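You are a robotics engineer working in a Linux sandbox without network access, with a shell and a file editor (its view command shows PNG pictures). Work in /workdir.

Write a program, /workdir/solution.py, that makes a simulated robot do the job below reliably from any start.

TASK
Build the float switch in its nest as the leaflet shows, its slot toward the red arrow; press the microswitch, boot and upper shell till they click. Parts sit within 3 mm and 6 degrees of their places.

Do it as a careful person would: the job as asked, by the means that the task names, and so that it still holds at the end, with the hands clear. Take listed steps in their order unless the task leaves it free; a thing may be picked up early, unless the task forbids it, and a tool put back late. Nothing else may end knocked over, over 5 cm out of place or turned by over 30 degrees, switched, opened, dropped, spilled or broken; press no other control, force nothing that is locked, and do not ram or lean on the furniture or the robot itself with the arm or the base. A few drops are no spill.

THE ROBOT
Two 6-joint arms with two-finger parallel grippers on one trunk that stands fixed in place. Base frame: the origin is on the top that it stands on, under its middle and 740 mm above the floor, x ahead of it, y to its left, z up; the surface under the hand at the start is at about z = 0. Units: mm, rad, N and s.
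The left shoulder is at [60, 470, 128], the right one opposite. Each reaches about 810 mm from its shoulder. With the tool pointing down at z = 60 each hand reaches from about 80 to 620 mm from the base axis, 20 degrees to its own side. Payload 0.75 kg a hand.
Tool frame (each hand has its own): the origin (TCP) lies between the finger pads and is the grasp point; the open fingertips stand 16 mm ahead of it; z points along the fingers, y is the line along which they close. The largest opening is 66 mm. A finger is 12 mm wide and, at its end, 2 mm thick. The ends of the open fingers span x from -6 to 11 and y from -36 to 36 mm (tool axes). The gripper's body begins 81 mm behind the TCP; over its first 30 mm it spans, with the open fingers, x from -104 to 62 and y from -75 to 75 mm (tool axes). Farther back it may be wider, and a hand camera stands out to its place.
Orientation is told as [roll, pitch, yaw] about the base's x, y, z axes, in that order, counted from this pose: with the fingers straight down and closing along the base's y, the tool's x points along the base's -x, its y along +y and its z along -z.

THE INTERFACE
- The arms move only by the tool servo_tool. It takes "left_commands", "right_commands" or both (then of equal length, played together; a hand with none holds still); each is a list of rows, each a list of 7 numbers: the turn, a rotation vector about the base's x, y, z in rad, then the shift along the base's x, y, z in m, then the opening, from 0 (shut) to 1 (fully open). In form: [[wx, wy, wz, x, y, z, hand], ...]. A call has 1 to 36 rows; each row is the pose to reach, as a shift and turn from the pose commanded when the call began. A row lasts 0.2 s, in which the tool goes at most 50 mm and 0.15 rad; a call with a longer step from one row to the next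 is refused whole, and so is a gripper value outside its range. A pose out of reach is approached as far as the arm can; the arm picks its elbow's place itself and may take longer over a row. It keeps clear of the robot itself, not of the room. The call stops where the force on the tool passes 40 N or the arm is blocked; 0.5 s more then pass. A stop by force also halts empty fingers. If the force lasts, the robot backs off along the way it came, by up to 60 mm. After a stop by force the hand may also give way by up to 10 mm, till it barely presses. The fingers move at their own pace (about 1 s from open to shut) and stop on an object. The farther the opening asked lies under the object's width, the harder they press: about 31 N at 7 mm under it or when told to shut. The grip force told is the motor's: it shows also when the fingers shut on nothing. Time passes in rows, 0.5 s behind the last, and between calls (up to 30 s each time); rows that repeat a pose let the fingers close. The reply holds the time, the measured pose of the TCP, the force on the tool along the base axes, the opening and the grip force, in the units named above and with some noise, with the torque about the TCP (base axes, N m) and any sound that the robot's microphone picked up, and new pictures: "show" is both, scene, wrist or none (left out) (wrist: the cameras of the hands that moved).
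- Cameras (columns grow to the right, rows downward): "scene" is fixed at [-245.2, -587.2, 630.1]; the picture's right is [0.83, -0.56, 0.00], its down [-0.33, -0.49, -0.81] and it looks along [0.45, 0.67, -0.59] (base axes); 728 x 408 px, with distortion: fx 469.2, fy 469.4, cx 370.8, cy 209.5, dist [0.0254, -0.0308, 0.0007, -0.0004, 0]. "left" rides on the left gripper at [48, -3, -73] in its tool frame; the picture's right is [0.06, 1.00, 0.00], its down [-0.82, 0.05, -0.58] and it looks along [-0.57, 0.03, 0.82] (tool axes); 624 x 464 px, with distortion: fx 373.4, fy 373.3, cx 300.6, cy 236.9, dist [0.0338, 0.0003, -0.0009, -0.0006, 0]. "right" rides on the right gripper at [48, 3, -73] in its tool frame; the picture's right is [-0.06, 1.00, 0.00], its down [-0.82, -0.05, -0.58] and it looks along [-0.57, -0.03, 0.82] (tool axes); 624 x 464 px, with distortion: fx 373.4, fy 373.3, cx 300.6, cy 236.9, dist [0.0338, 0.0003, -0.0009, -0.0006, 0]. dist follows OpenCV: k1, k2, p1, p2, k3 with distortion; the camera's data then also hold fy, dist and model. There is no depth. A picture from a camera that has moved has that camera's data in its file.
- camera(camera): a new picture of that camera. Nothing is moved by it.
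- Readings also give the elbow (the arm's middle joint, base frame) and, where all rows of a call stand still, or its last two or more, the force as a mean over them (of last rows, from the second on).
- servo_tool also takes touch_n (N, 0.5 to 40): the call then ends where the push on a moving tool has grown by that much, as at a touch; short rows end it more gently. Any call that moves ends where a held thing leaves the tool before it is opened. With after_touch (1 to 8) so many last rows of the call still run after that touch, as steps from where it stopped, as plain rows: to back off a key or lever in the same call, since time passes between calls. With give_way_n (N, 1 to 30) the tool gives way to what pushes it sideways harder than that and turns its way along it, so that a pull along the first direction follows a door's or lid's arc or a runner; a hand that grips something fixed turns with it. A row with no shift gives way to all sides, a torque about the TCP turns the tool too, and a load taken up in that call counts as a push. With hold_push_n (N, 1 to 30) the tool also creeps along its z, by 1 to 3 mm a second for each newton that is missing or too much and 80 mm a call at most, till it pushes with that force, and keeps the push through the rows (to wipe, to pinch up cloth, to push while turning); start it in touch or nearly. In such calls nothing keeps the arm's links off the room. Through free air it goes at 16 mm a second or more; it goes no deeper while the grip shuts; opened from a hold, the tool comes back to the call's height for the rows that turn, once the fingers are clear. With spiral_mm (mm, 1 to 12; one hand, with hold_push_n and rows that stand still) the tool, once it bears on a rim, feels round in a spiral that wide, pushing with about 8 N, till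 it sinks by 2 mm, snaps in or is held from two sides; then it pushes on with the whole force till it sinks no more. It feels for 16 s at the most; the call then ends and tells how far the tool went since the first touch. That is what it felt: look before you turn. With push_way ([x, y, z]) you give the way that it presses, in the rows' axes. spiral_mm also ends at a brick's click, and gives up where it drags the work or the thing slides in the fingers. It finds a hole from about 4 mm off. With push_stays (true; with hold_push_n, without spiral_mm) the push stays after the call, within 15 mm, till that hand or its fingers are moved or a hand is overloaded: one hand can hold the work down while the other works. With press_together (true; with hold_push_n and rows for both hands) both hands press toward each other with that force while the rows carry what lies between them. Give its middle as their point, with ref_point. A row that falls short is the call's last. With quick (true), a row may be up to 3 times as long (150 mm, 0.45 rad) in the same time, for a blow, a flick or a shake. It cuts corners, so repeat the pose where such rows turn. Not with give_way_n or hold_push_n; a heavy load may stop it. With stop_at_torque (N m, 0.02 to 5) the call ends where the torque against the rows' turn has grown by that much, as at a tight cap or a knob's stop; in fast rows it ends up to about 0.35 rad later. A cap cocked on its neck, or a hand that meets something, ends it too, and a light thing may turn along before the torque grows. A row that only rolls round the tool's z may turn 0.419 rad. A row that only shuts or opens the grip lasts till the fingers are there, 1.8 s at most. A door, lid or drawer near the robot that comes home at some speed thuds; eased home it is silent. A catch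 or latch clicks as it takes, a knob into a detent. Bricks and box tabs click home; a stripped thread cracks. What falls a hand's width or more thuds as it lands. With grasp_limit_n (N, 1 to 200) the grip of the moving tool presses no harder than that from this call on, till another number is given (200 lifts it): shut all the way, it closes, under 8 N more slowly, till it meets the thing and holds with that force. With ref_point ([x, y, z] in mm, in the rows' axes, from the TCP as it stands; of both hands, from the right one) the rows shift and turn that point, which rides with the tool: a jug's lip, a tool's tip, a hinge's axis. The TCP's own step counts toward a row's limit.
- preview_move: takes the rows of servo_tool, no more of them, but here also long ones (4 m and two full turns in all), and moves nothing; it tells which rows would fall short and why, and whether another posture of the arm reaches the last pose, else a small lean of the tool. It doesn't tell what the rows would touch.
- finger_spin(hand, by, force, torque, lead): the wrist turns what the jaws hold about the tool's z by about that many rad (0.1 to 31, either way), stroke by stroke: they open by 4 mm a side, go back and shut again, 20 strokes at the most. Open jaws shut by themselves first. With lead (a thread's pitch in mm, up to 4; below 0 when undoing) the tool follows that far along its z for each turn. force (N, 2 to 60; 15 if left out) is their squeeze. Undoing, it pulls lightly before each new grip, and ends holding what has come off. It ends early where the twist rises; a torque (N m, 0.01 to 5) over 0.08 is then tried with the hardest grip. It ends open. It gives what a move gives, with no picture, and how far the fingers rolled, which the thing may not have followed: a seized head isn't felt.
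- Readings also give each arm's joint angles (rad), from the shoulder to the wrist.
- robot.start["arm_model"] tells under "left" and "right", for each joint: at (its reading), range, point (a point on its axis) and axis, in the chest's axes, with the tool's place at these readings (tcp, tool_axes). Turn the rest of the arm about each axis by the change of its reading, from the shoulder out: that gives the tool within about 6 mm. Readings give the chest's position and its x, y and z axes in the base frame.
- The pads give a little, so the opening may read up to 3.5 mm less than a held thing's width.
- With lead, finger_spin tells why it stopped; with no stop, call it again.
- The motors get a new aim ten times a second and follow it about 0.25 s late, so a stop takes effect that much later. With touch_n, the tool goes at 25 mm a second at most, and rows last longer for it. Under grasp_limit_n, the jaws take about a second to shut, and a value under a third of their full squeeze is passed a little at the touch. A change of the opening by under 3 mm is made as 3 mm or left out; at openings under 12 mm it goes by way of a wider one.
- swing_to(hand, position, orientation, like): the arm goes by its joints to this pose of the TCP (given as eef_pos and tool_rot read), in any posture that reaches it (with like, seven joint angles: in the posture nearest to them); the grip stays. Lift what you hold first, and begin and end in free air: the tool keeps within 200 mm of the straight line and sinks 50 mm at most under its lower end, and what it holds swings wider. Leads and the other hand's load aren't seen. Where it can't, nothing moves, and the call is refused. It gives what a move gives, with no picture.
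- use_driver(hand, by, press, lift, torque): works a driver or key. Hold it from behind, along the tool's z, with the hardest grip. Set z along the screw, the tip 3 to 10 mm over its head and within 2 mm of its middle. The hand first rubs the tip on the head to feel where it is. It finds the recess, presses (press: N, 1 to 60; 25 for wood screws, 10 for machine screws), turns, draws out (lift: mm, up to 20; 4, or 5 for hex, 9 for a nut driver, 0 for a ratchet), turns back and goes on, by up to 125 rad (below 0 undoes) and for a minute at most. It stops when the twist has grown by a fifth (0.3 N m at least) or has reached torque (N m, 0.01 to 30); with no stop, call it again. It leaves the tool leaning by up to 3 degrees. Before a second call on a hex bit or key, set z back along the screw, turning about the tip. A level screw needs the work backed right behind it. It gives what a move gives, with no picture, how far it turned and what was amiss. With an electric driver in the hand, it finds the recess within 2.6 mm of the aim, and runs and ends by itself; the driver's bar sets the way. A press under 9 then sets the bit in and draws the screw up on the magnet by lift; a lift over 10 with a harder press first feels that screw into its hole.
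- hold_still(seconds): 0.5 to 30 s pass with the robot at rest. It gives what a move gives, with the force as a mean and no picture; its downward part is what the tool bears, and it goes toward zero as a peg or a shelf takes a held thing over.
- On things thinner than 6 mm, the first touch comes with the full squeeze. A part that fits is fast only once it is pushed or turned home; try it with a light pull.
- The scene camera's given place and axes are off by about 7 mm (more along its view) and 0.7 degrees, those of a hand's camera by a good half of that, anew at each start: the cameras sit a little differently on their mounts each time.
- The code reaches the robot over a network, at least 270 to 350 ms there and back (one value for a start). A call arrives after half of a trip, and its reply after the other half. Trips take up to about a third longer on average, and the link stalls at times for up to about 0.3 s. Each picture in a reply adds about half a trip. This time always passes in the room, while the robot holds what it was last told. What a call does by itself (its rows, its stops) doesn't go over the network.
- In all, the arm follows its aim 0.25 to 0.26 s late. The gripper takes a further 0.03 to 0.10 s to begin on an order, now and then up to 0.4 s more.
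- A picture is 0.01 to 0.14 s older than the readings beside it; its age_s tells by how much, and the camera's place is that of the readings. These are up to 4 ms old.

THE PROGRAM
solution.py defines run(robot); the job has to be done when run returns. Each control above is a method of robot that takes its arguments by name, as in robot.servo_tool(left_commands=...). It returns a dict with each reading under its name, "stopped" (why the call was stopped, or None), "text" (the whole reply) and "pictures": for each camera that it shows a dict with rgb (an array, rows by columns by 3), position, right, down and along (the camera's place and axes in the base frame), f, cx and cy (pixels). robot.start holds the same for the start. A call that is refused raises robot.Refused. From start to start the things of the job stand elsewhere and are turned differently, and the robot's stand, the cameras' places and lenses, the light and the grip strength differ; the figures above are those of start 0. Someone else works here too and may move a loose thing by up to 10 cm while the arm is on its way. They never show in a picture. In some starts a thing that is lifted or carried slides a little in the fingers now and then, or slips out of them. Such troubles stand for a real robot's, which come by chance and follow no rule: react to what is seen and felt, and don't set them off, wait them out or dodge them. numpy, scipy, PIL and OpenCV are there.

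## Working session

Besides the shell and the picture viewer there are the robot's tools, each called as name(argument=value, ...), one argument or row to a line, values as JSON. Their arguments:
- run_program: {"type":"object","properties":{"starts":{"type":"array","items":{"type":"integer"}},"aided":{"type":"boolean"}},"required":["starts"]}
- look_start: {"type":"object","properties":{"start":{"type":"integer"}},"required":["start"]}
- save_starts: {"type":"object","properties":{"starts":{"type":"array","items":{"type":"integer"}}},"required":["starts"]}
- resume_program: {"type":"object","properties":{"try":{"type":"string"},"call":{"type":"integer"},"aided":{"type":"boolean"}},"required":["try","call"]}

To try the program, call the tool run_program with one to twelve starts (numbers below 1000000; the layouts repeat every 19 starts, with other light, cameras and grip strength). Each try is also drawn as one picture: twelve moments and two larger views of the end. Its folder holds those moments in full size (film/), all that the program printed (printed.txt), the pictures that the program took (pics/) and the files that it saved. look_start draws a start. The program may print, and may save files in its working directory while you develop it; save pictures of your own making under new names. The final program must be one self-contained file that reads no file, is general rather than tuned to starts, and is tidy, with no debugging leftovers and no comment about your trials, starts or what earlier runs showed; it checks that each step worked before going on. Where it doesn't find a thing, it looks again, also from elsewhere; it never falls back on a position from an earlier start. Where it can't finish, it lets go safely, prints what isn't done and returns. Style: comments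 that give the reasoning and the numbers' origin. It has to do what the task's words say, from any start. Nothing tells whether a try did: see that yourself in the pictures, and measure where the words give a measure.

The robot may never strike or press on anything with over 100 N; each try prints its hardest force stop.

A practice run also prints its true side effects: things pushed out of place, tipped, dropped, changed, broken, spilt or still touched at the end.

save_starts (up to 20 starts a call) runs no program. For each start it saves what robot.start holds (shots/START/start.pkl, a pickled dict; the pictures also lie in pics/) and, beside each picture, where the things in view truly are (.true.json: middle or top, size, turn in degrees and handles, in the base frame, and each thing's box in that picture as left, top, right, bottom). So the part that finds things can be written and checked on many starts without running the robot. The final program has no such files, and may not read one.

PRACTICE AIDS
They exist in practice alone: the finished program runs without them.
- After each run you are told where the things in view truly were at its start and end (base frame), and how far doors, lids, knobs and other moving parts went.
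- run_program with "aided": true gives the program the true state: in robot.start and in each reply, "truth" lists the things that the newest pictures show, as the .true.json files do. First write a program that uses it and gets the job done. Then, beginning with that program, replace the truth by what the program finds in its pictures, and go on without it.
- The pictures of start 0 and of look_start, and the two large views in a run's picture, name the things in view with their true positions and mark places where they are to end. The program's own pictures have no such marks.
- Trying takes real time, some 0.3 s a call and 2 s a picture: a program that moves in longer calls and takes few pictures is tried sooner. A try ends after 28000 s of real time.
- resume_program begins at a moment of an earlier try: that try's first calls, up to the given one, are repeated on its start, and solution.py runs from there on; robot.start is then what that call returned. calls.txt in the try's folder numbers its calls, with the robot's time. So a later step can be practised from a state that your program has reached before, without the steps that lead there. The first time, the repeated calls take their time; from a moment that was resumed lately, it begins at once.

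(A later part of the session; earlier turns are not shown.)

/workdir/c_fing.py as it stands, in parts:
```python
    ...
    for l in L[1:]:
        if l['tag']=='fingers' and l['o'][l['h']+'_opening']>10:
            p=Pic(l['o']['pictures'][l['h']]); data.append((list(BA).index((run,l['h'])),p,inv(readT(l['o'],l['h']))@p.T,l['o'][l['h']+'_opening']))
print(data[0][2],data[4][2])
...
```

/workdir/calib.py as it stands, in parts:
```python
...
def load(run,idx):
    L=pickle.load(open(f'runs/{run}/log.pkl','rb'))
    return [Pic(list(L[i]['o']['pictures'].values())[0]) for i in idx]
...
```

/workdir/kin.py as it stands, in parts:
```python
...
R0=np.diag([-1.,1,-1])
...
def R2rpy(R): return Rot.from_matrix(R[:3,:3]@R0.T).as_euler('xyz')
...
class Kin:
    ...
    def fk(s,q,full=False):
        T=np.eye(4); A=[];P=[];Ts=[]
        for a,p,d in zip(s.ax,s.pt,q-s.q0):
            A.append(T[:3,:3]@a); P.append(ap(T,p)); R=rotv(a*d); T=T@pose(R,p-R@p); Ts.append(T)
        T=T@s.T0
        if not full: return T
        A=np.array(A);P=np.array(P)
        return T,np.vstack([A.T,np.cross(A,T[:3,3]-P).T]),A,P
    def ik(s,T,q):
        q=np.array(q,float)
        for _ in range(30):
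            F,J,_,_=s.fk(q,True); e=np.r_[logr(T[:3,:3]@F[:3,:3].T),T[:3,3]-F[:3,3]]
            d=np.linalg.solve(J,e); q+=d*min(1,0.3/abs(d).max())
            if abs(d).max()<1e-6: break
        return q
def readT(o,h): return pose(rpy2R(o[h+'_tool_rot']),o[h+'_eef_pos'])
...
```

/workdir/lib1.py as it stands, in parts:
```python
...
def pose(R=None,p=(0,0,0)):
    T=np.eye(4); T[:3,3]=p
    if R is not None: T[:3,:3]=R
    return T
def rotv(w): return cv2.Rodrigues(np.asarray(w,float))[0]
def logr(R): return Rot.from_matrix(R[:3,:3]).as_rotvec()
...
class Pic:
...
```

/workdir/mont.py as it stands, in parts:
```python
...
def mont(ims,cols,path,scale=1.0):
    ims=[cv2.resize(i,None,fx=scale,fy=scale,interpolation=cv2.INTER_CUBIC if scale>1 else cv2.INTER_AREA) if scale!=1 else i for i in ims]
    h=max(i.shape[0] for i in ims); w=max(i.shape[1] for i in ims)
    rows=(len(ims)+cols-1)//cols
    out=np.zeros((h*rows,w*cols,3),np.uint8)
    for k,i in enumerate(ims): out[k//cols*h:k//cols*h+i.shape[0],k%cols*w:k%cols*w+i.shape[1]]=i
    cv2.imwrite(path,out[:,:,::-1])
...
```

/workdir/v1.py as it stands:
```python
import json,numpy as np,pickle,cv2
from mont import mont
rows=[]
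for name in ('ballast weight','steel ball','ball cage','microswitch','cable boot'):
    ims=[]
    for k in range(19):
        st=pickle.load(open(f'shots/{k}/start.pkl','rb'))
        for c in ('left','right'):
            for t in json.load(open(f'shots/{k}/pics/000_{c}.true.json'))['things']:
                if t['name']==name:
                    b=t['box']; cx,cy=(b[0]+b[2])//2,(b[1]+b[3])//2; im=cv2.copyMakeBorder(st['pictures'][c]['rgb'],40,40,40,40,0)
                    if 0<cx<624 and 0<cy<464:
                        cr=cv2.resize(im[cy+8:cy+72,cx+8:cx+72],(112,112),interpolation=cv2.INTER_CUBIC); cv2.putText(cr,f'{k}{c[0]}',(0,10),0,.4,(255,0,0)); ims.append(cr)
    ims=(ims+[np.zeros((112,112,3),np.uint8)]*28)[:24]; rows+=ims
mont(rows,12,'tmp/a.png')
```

View /workdir/tmp/a.png

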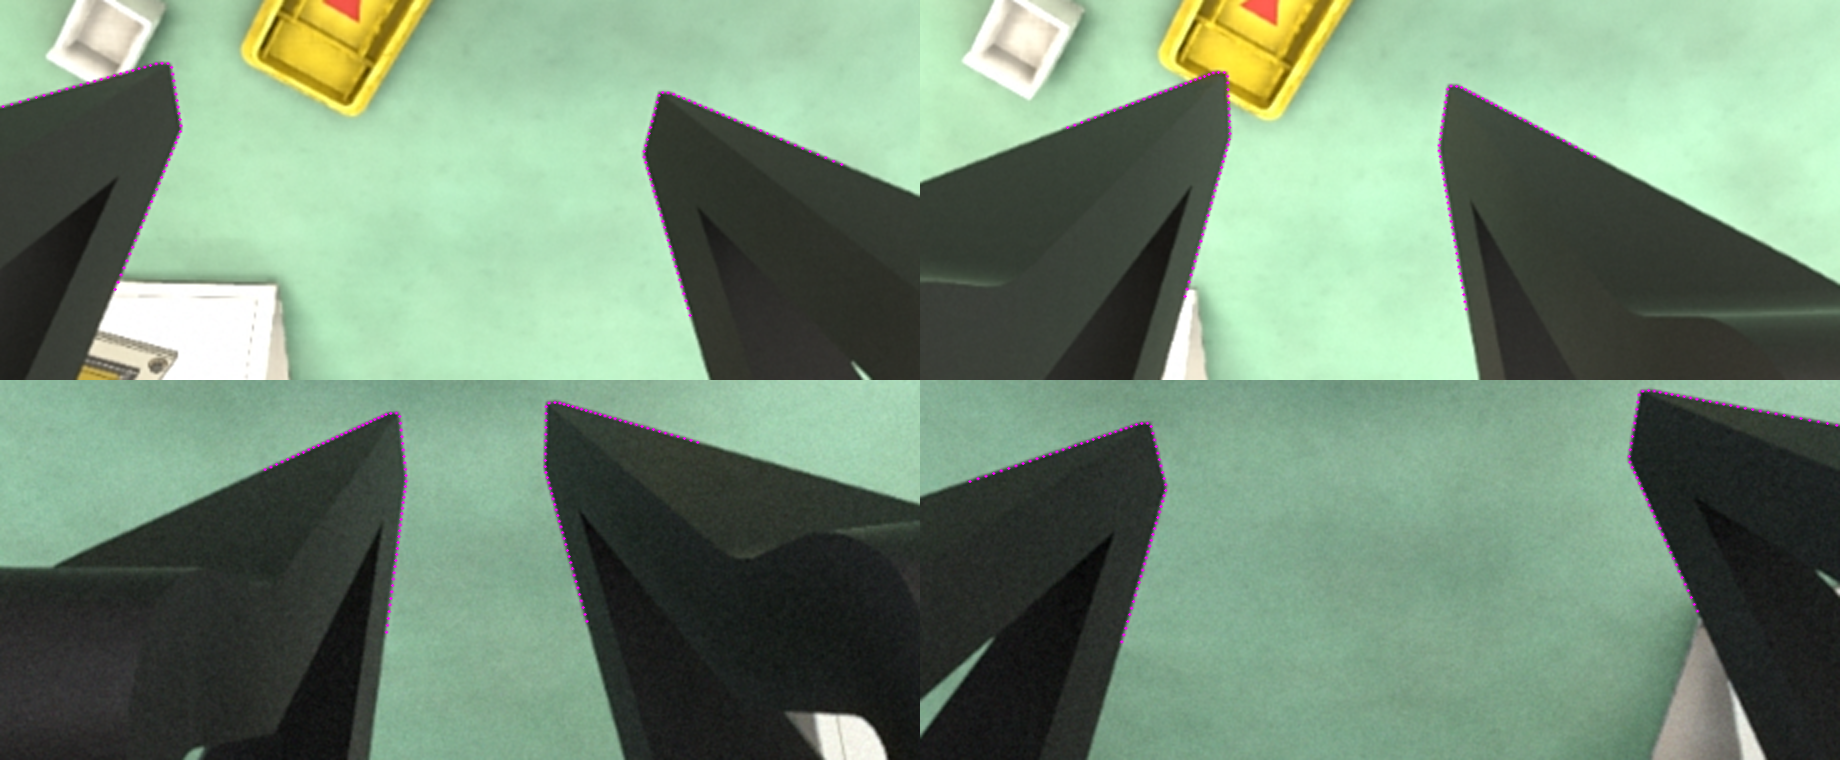

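```bash
cd /workdir && sed -i "s/if t\['name'\]==name:/if t['name']==name and 'box' in t:/" v1.py && python3 v1.py
```

```text
(no output)
```

View /workdir/tmp/a.png

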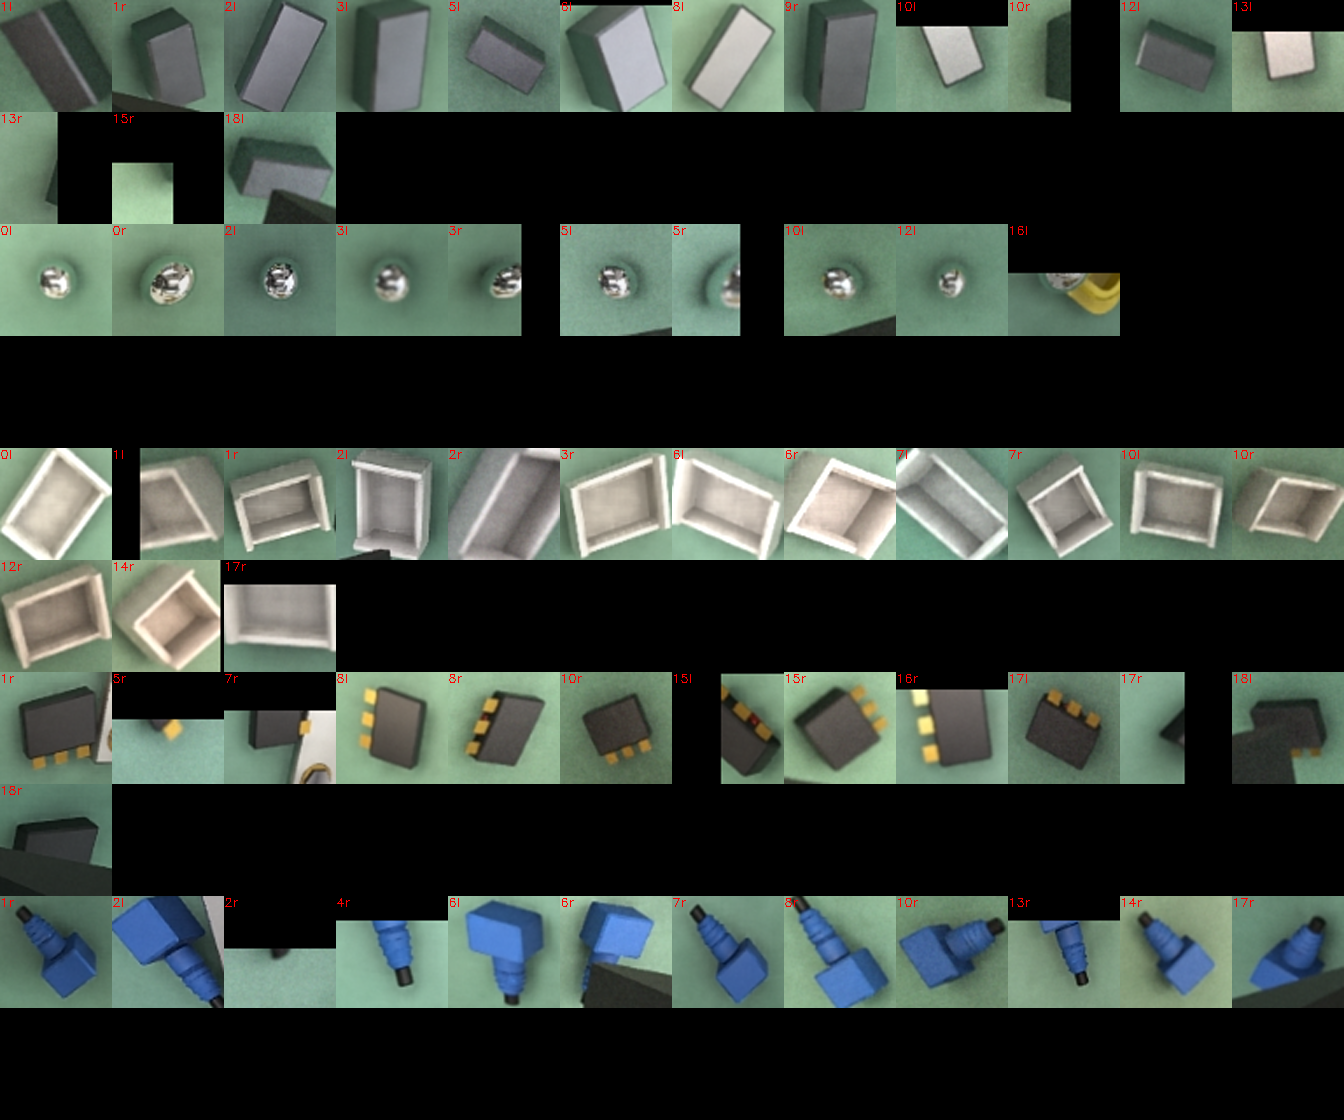

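```bash
cd /workdir && cat > an10.py <<'E'
from kin import *
import pickle,sys
np.set_printoptions(linewidth=200,suppress=True,precision=1)
from scipy.optimize import least_squares
sets=[]
for run,h in (('005_start0','left'),('006_start0','right')):
    L=pickle.load(open(f'runs/{run}/log.pkl','rb')); st=L[0]['start']; K=Kin(st,h); ls=[]
    for l in L[1:]:
        if 'h' not in l or l['h']!=h: continue
        if l['o']['stopped'] or 'out of reach' in l['o']['text'] or l['tag']=='press': print('break at',len(ls),l['tag']); break
        if 'sg' in l: ls.append(l)
    sets.append((K,ls,readT(st,h))); print(run,len(ls),np.degrees(R2rpy(readT(st,h))))
def feats(K,q):
    T,J,A,P=K.fk(q,True); up=np.array([0,0,1.])
    lev=lambda p,n:np.array([np.cross(A[j],p-P[j])@up if j<=n else 0 for j in range(6)])/300
    return np.array([lev(P[2],1),lev(P[4],3),lev(T[:3,3],5),lev(T[:3,3]-100*T[:3,0],5)-lev(T[:3,3],5)]).T
for K,ls,T0 in sets:
  F=np.array([feats(K,l['q']) for l in ls]); S=np.array([l['sg'] for l in ls]); big=np.array([abs(l['qs'][-1]-l['qs'][0])>0.003 for l in ls])
  for mode in ('none','off','off+sag','rot0','rot0+sag'):
    def res(x):
        r=[]
        for l,f,s,b in zip(ls,F,S,big):
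            C=K.fk(l['cs'][-2]); Rr=rotv(x[:3]/1000) if 'off' in mode else T0[:3,:3].T@R0 if 'rot0' in mode else np.eye(3)
            C=pose(C[:3,:3]@Rr,C[:3,3]+x[3:6]*(mode!='none')); c=K.ik(C,l['q'])
            r.append(((c-l['q'])*1000-x[6:12]*s-('sag' in mode)*(f*x[12:].reshape(6,4)).sum(1))*b)
        return np.array(r)
    s=least_squares(lambda x:np.r_[res(x).ravel(),x*0.02],np.zeros(36),loss='soft_l1',f_scale=2); r=res(s.x)
    print(mode,s.x[:6],s.x[6:12],'rms',np.sqrt((r**2).sum(0)/big.sum(0)), 'true rot',1000*logr(T0[:3,:3].T@R0))
    if 'sag' in mode: print(s.x[12:].reshape(6,4).T)
E
python3 an10.py
```

```text
break at 60 press
005_start0 60 [0.5 0.4 0. ]
006_start0 17 [-0.6  0.5  0. ]
none [0. 0. 0. 0. 0. 0.] [ 5.5 21.8  4.   9.2  8.5  4. ] rms [ 6.6 12.7 11.6  6.7  9.  12.9] true rot [ 9. -7. -0.]
off [10.6 -7.7  0.3 -0.7  1.1  4.7] [ 3.7 10.   6.6  4.2  5.3  3.3] rms [ 2.9 10.2  4.5  2.8  4.2  5. ] true rot [ 9. -7. -0.]
off+sag [ 14.  -14.4   2.   -0.7   1.1   6.9] [ 2.9 15.4  7.3  2.   3.6  3. ] rms [1.7 2.6 2.3 1.9 2.2 2.7] true rot [ 9. -7. -0.]
[[   0.    -0.3    0.    -0.     0.     0. ]
 [   0.   171.8  -17.5    0.4   -0.     0. ]
 [  -0.  -157.2   22.3   64.3 -137.1    0.1]
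 [   0.     3.9  -10.1    9.7   13.2  122.3]]
rot0 [ 0.   0.   0.  -0.6  1.4  4.3] [ 4.  10.7  7.   5.   5.3  3.3] rms [3.3 9.5 4.3 3.2 4.3 5.8] true rot [ 9. -7. -0.]
rot0+sag [ 0.   0.   0.  -1.9  3.   5.4] [ 4.4 15.6  7.4  5.   4.   3.9] rms [3.4 2.6 2.5 3.2 2.5 5.8] true rot [ 9. -7. -0.]
[[  -0.     1.2   -0.     0.    -0.    -0. ]
 [   0.   164.2  -25.8    1.5    0.     0. ]
 [   0.  -149.7   23.6   11.1 -161.    -0.1]
 [  -0.    -0.1   -5.5   -1.     3.3 -213.4]]
none [0. 0. 0. 0. 0. 0.] [ 2.8  8.2  2.5 17.   4.7 -1.4] rms [12.2  9.9 13.1 25.1 29.8 27.6] true rot [-10.  -9.   0.]
off [-20.5 -10.6  -2.4   0.1  -0.    8.6] [ 2.  11.3  5.   5.7  5.  -0.2] rms [ 2.3 10.   7.3  4.   4.9  3.4] true rot [-10.  -9.   0.]
off+sag [-19.9 -16.2  -1.3  -0.4  -0.5  11.9] [ 3.1 17.3  8.2  3.1  4.3  3.6] rms [1.  3.  1.1 1.8 1.3 3.2] true rot [-10.  -9.   0.]
[[ -0.   10.4   0.   -0.    0.    0. ]
 [  0.    6.9   7.2   0.3  -0.    0. ]
 [ -0.    6.3   3.3   9.    3.9   0.1]
 [  0.   -9.9  -8.3   0.5  -4.2 -22.8]]
rot0 [ 0.   0.   0.   2.  -1.7  8.1] [ 2.4  8.4  5.   9.1 -1.6  0.2] rms [ 3.7 10.   7.4 10.7 10.   6.9] true rot [-10.  -9.   0.]
rot0+sag [ 0.   0.   0.  -0.5 -4.4 10. ] [ 3.8 12.7  2.5  4.9 -2.8 -0.2] rms [4.3 4.5 4.9 8.7 7.6 7.2] true rot [-10.  -9.   0.]
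[[  0.  -11.3   0.   -0.    0.    0. ]
 [ -0.   14.1  -7.4  -4.2   0.    0. ]
 [ -0.    9.1   3.4 -16.7   8.1   0. ]
 [ -0.   -9.9 -10.1 -47.9  10.5 -66.8]]
```

```bash
cd /workdir && cat > v2.py <<'E'
from calib import *
from kin import *
L=pickle.load(open('runs/004_start0/log.pkl','rb')); ims=[]
for l in L[1:]:
    if l['tag']=='fingers':
        p=Pic(l['o']['pictures'][l['h']]); op=l['o'][l['h']+'_opening']; im=(255*(p.rgb/255)**.6).astype(np.uint8).copy(); cv2.putText(im,f"{l['h']} {op}",(5,15),0,.5,(255,0,0)); ims.append(im)
print(len(ims)); mont([ims[i] for i in (0,1,2,3,4,8)],3,'tmp/a.png',.85)
E
python3 v2.py; python3 c_fing.py | tail -12
```

```text
10
 [  0.    -0.57   0.82 -74.08]
 [  0.     0.     0.     1.  ]]
[-18.57  13.47   4.02  20.71  -3.95  -0.1    1.45]
[[-3.75 -4.46 -6.5   4.31  3.75 -1.82]
 [ 9.83 -1.43  9.16  4.02  3.5  -3.18]
 [ 4.49  2.55 -0.39 -2.56  1.12 -0.82]
 [-3.5  -0.8   6.06 -0.78 -4.82 -5.  ]]
[[-3.2  -0.4   1.3   6.85  4.17 -0.9 ]
 [ 1.5  -0.9  -0.2   6.13  3.77 -2.8 ]
 [-3.7   2.    1.3   0.1   0.9   0.4 ]
 [-5.5  -2.6   0.    1.35 -4.44 -4.2 ]]
0.2684944435050922
```

```bash
cd /workdir && python3 v2.py
```

```text
10
```

View /workdir/tmp/a.png

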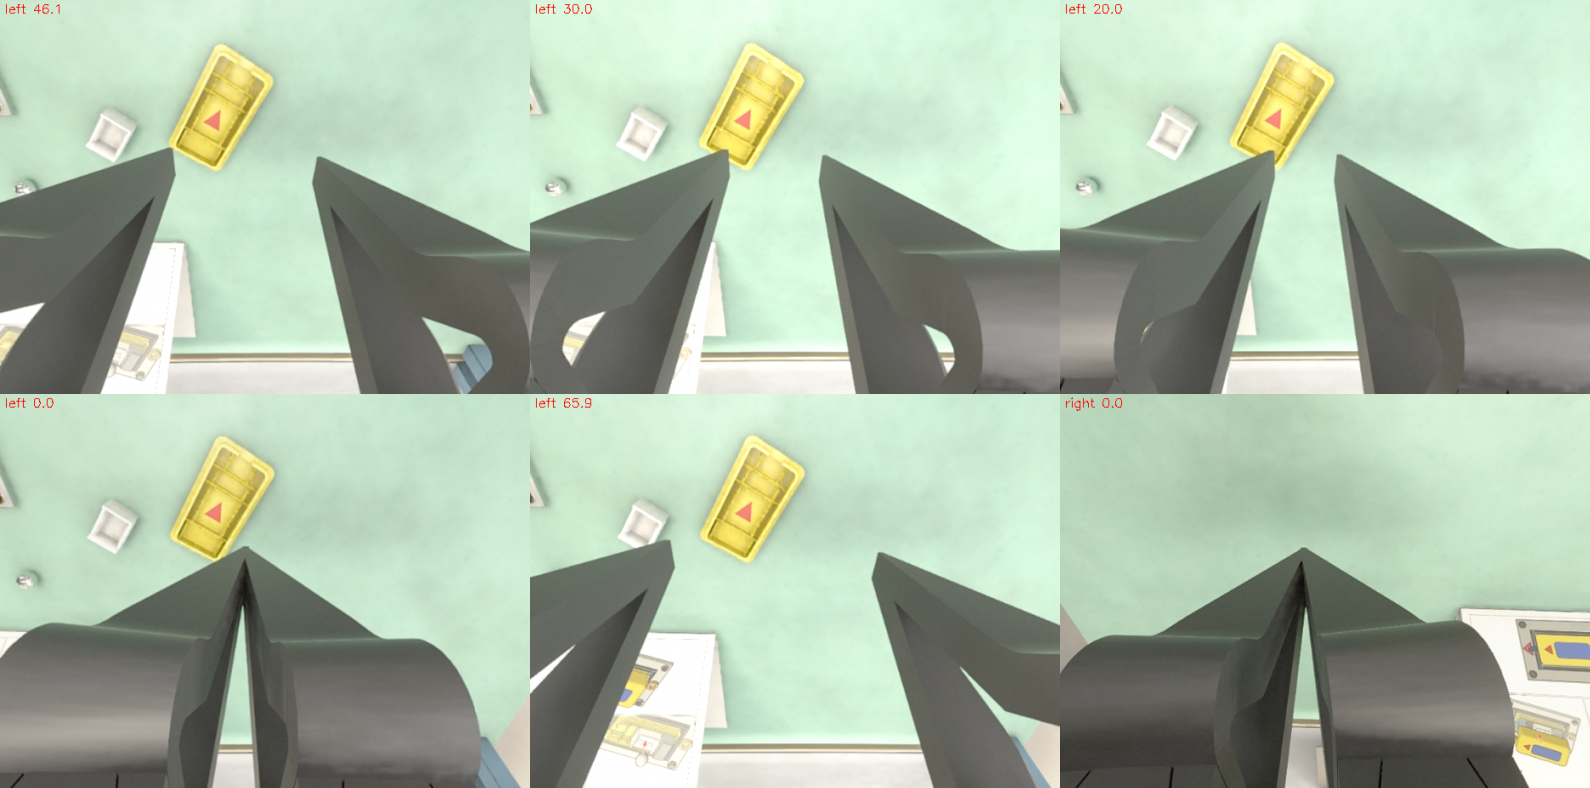

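```bash
cd /workdir && cat > v3.py <<'E'
import json,numpy as np,pickle,cv2
np.set_printoptions(linewidth=200,suppress=True,precision=2)
S={}
for k in range(19):
    st=pickle.load(open(f'shots/{k}/start.pkl','rb'))
    for c in ('left','right'):
        im=cv2.GaussianBlur(st['pictures'][c]['rgb'].astype(np.float32),(0,0),1); l=np.log(im+8)
        f=np.dstack([l[...,1]-(l[...,0]+l[...,2])/2,l[...,0]-l[...,2],l.mean(2)])
        g=(f[...,0]>.1)&(abs(f[...,1])<.35)&(f[...,2]>4.3); t=np.median(f[g],0); S.setdefault('table',[]).append(t)
        S.setdefault('tablespread lo',[]).append(np.percentile(f[g],2,0)-t); S.setdefault('tablespread hi',[]).append(np.percentile(f[g],98,0)-t)
        for th in json.load(open(f'shots/{k}/pics/000_{c}.true.json'))['things']:
            if 'box' not in th: continue
            b=th['box']; 
            if b[1]<3 or b[3]>190 or b[0]<3 or b[2]>620: continue
            p=f[b[1]:b[3],b[0]:b[2]].reshape(-1,3); d=p-t; n=th['name']
            m=(np.hypot(d[:,0],d[:,1])>.12)
            if m.sum()>30: S.setdefault(n,[]).append(np.median(d[m],0)); S.setdefault(n+' abs',[]).append(np.median(p[m],0))
            if n=='microswitch': S.setdefault('brass',[]).append(np.median(d[np.argsort(d[:,1])[-25:]],0))
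            if 'lower' in n: S.setdefault('red',[]).append(np.median(d[np.argsort(d[:,0])[:60]],0))
for n,v in S.items(): v=np.array(v); print(f'{n:24s}',len(v),v.min(0),np.median(v,0),v.max(0))
E
python3 v3.py
```

```text
table                    38 [ 0.17 -0.17  4.75] [ 0.21 -0.07  4.98] [0.25 0.08 5.2 ]
tablespread lo           38 [-0.08 -0.05 -0.48] [-0.04 -0.03 -0.31] [-0.02 -0.02 -0.22]
tablespread hi           38 [0.02 0.03 0.09] [0.03 0.05 0.15] [0.04 0.33 0.29]
ball cage                9 [-0.2   0.13  0.01] [-0.19  0.16  0.13] [-0.18  0.19  0.38]
ball cage abs            9 [-0.    0.03  4.89] [0.01 0.11 5.02] [0.03 0.21 5.33]
steel ball               7 [-0.18  0.1  -0.04] [-0.17  0.12  0.  ] [-0.16  0.13  0.07]
steel ball abs           7 [0.01 0.   4.92] [0.04 0.03 4.95] [0.04 0.09 5.21]
ballast weight           9 [-0.22  0.01 -0.59] [-0.2   0.06 -0.19] [-0.19  0.09  0.16]
ballast weight abs       9 [-0.03 -0.07  4.28] [ 0.01 -0.04  4.7 ] [0.02 0.05 5.29]
microswitch              8 [-0.22  0.1  -1.02] [-0.2   0.14 -0.65] [-0.16  0.19 -0.5 ]
microswitch abs          8 [ 0.   -0.05  3.97] [0.02 0.09 4.23] [0.06 0.17 4.64]
brass                    8 [-0.14  0.14 -0.85] [ 0.02  0.91 -0.22] [ 0.04  1.04 -0.1 ]
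cable boot               8 [-0.23 -0.81 -0.64] [-0.21 -0.78 -0.37] [-0.12 -0.55 -0.2 ]
cable boot abs           8 [-0.02 -0.91  4.35] [-0.   -0.86  4.58] [ 0.06 -0.58  4.76]
```

```bash
cd /workdir && cat > v4.py <<'E'
from calib import *
L=pickle.load(open('runs/003_start0/log.pkl','rb')); ims=[]
for i,l in enumerate(L):
    if 'o' in l and l['o'].get('pictures'): 
        p=list(l['o']['pictures'].values())[0]['rgb']; im=p[:300,110:500].copy(); cv2.putText(im,str(i),(5,15),0,.5,(255,0,0)); ims.append((i,im))
d=dict(ims); print(list(d))
mont([d[i] for i in (13,14,16,23,24,25,27,30,31,32,34,35) if i in d],4,'tmp/a.png',1)
E
python3 v4.py
```

```text
[2, 3, 4, 5, 6, 7, 8, 9, 10, 12, 13, 14, 15, 17, 18, 19, 20, 21, 22, 23, 26, 27, 28, 29, 30, 31, 32, 33, 34, 35, 36, 37, 38, 39]
```

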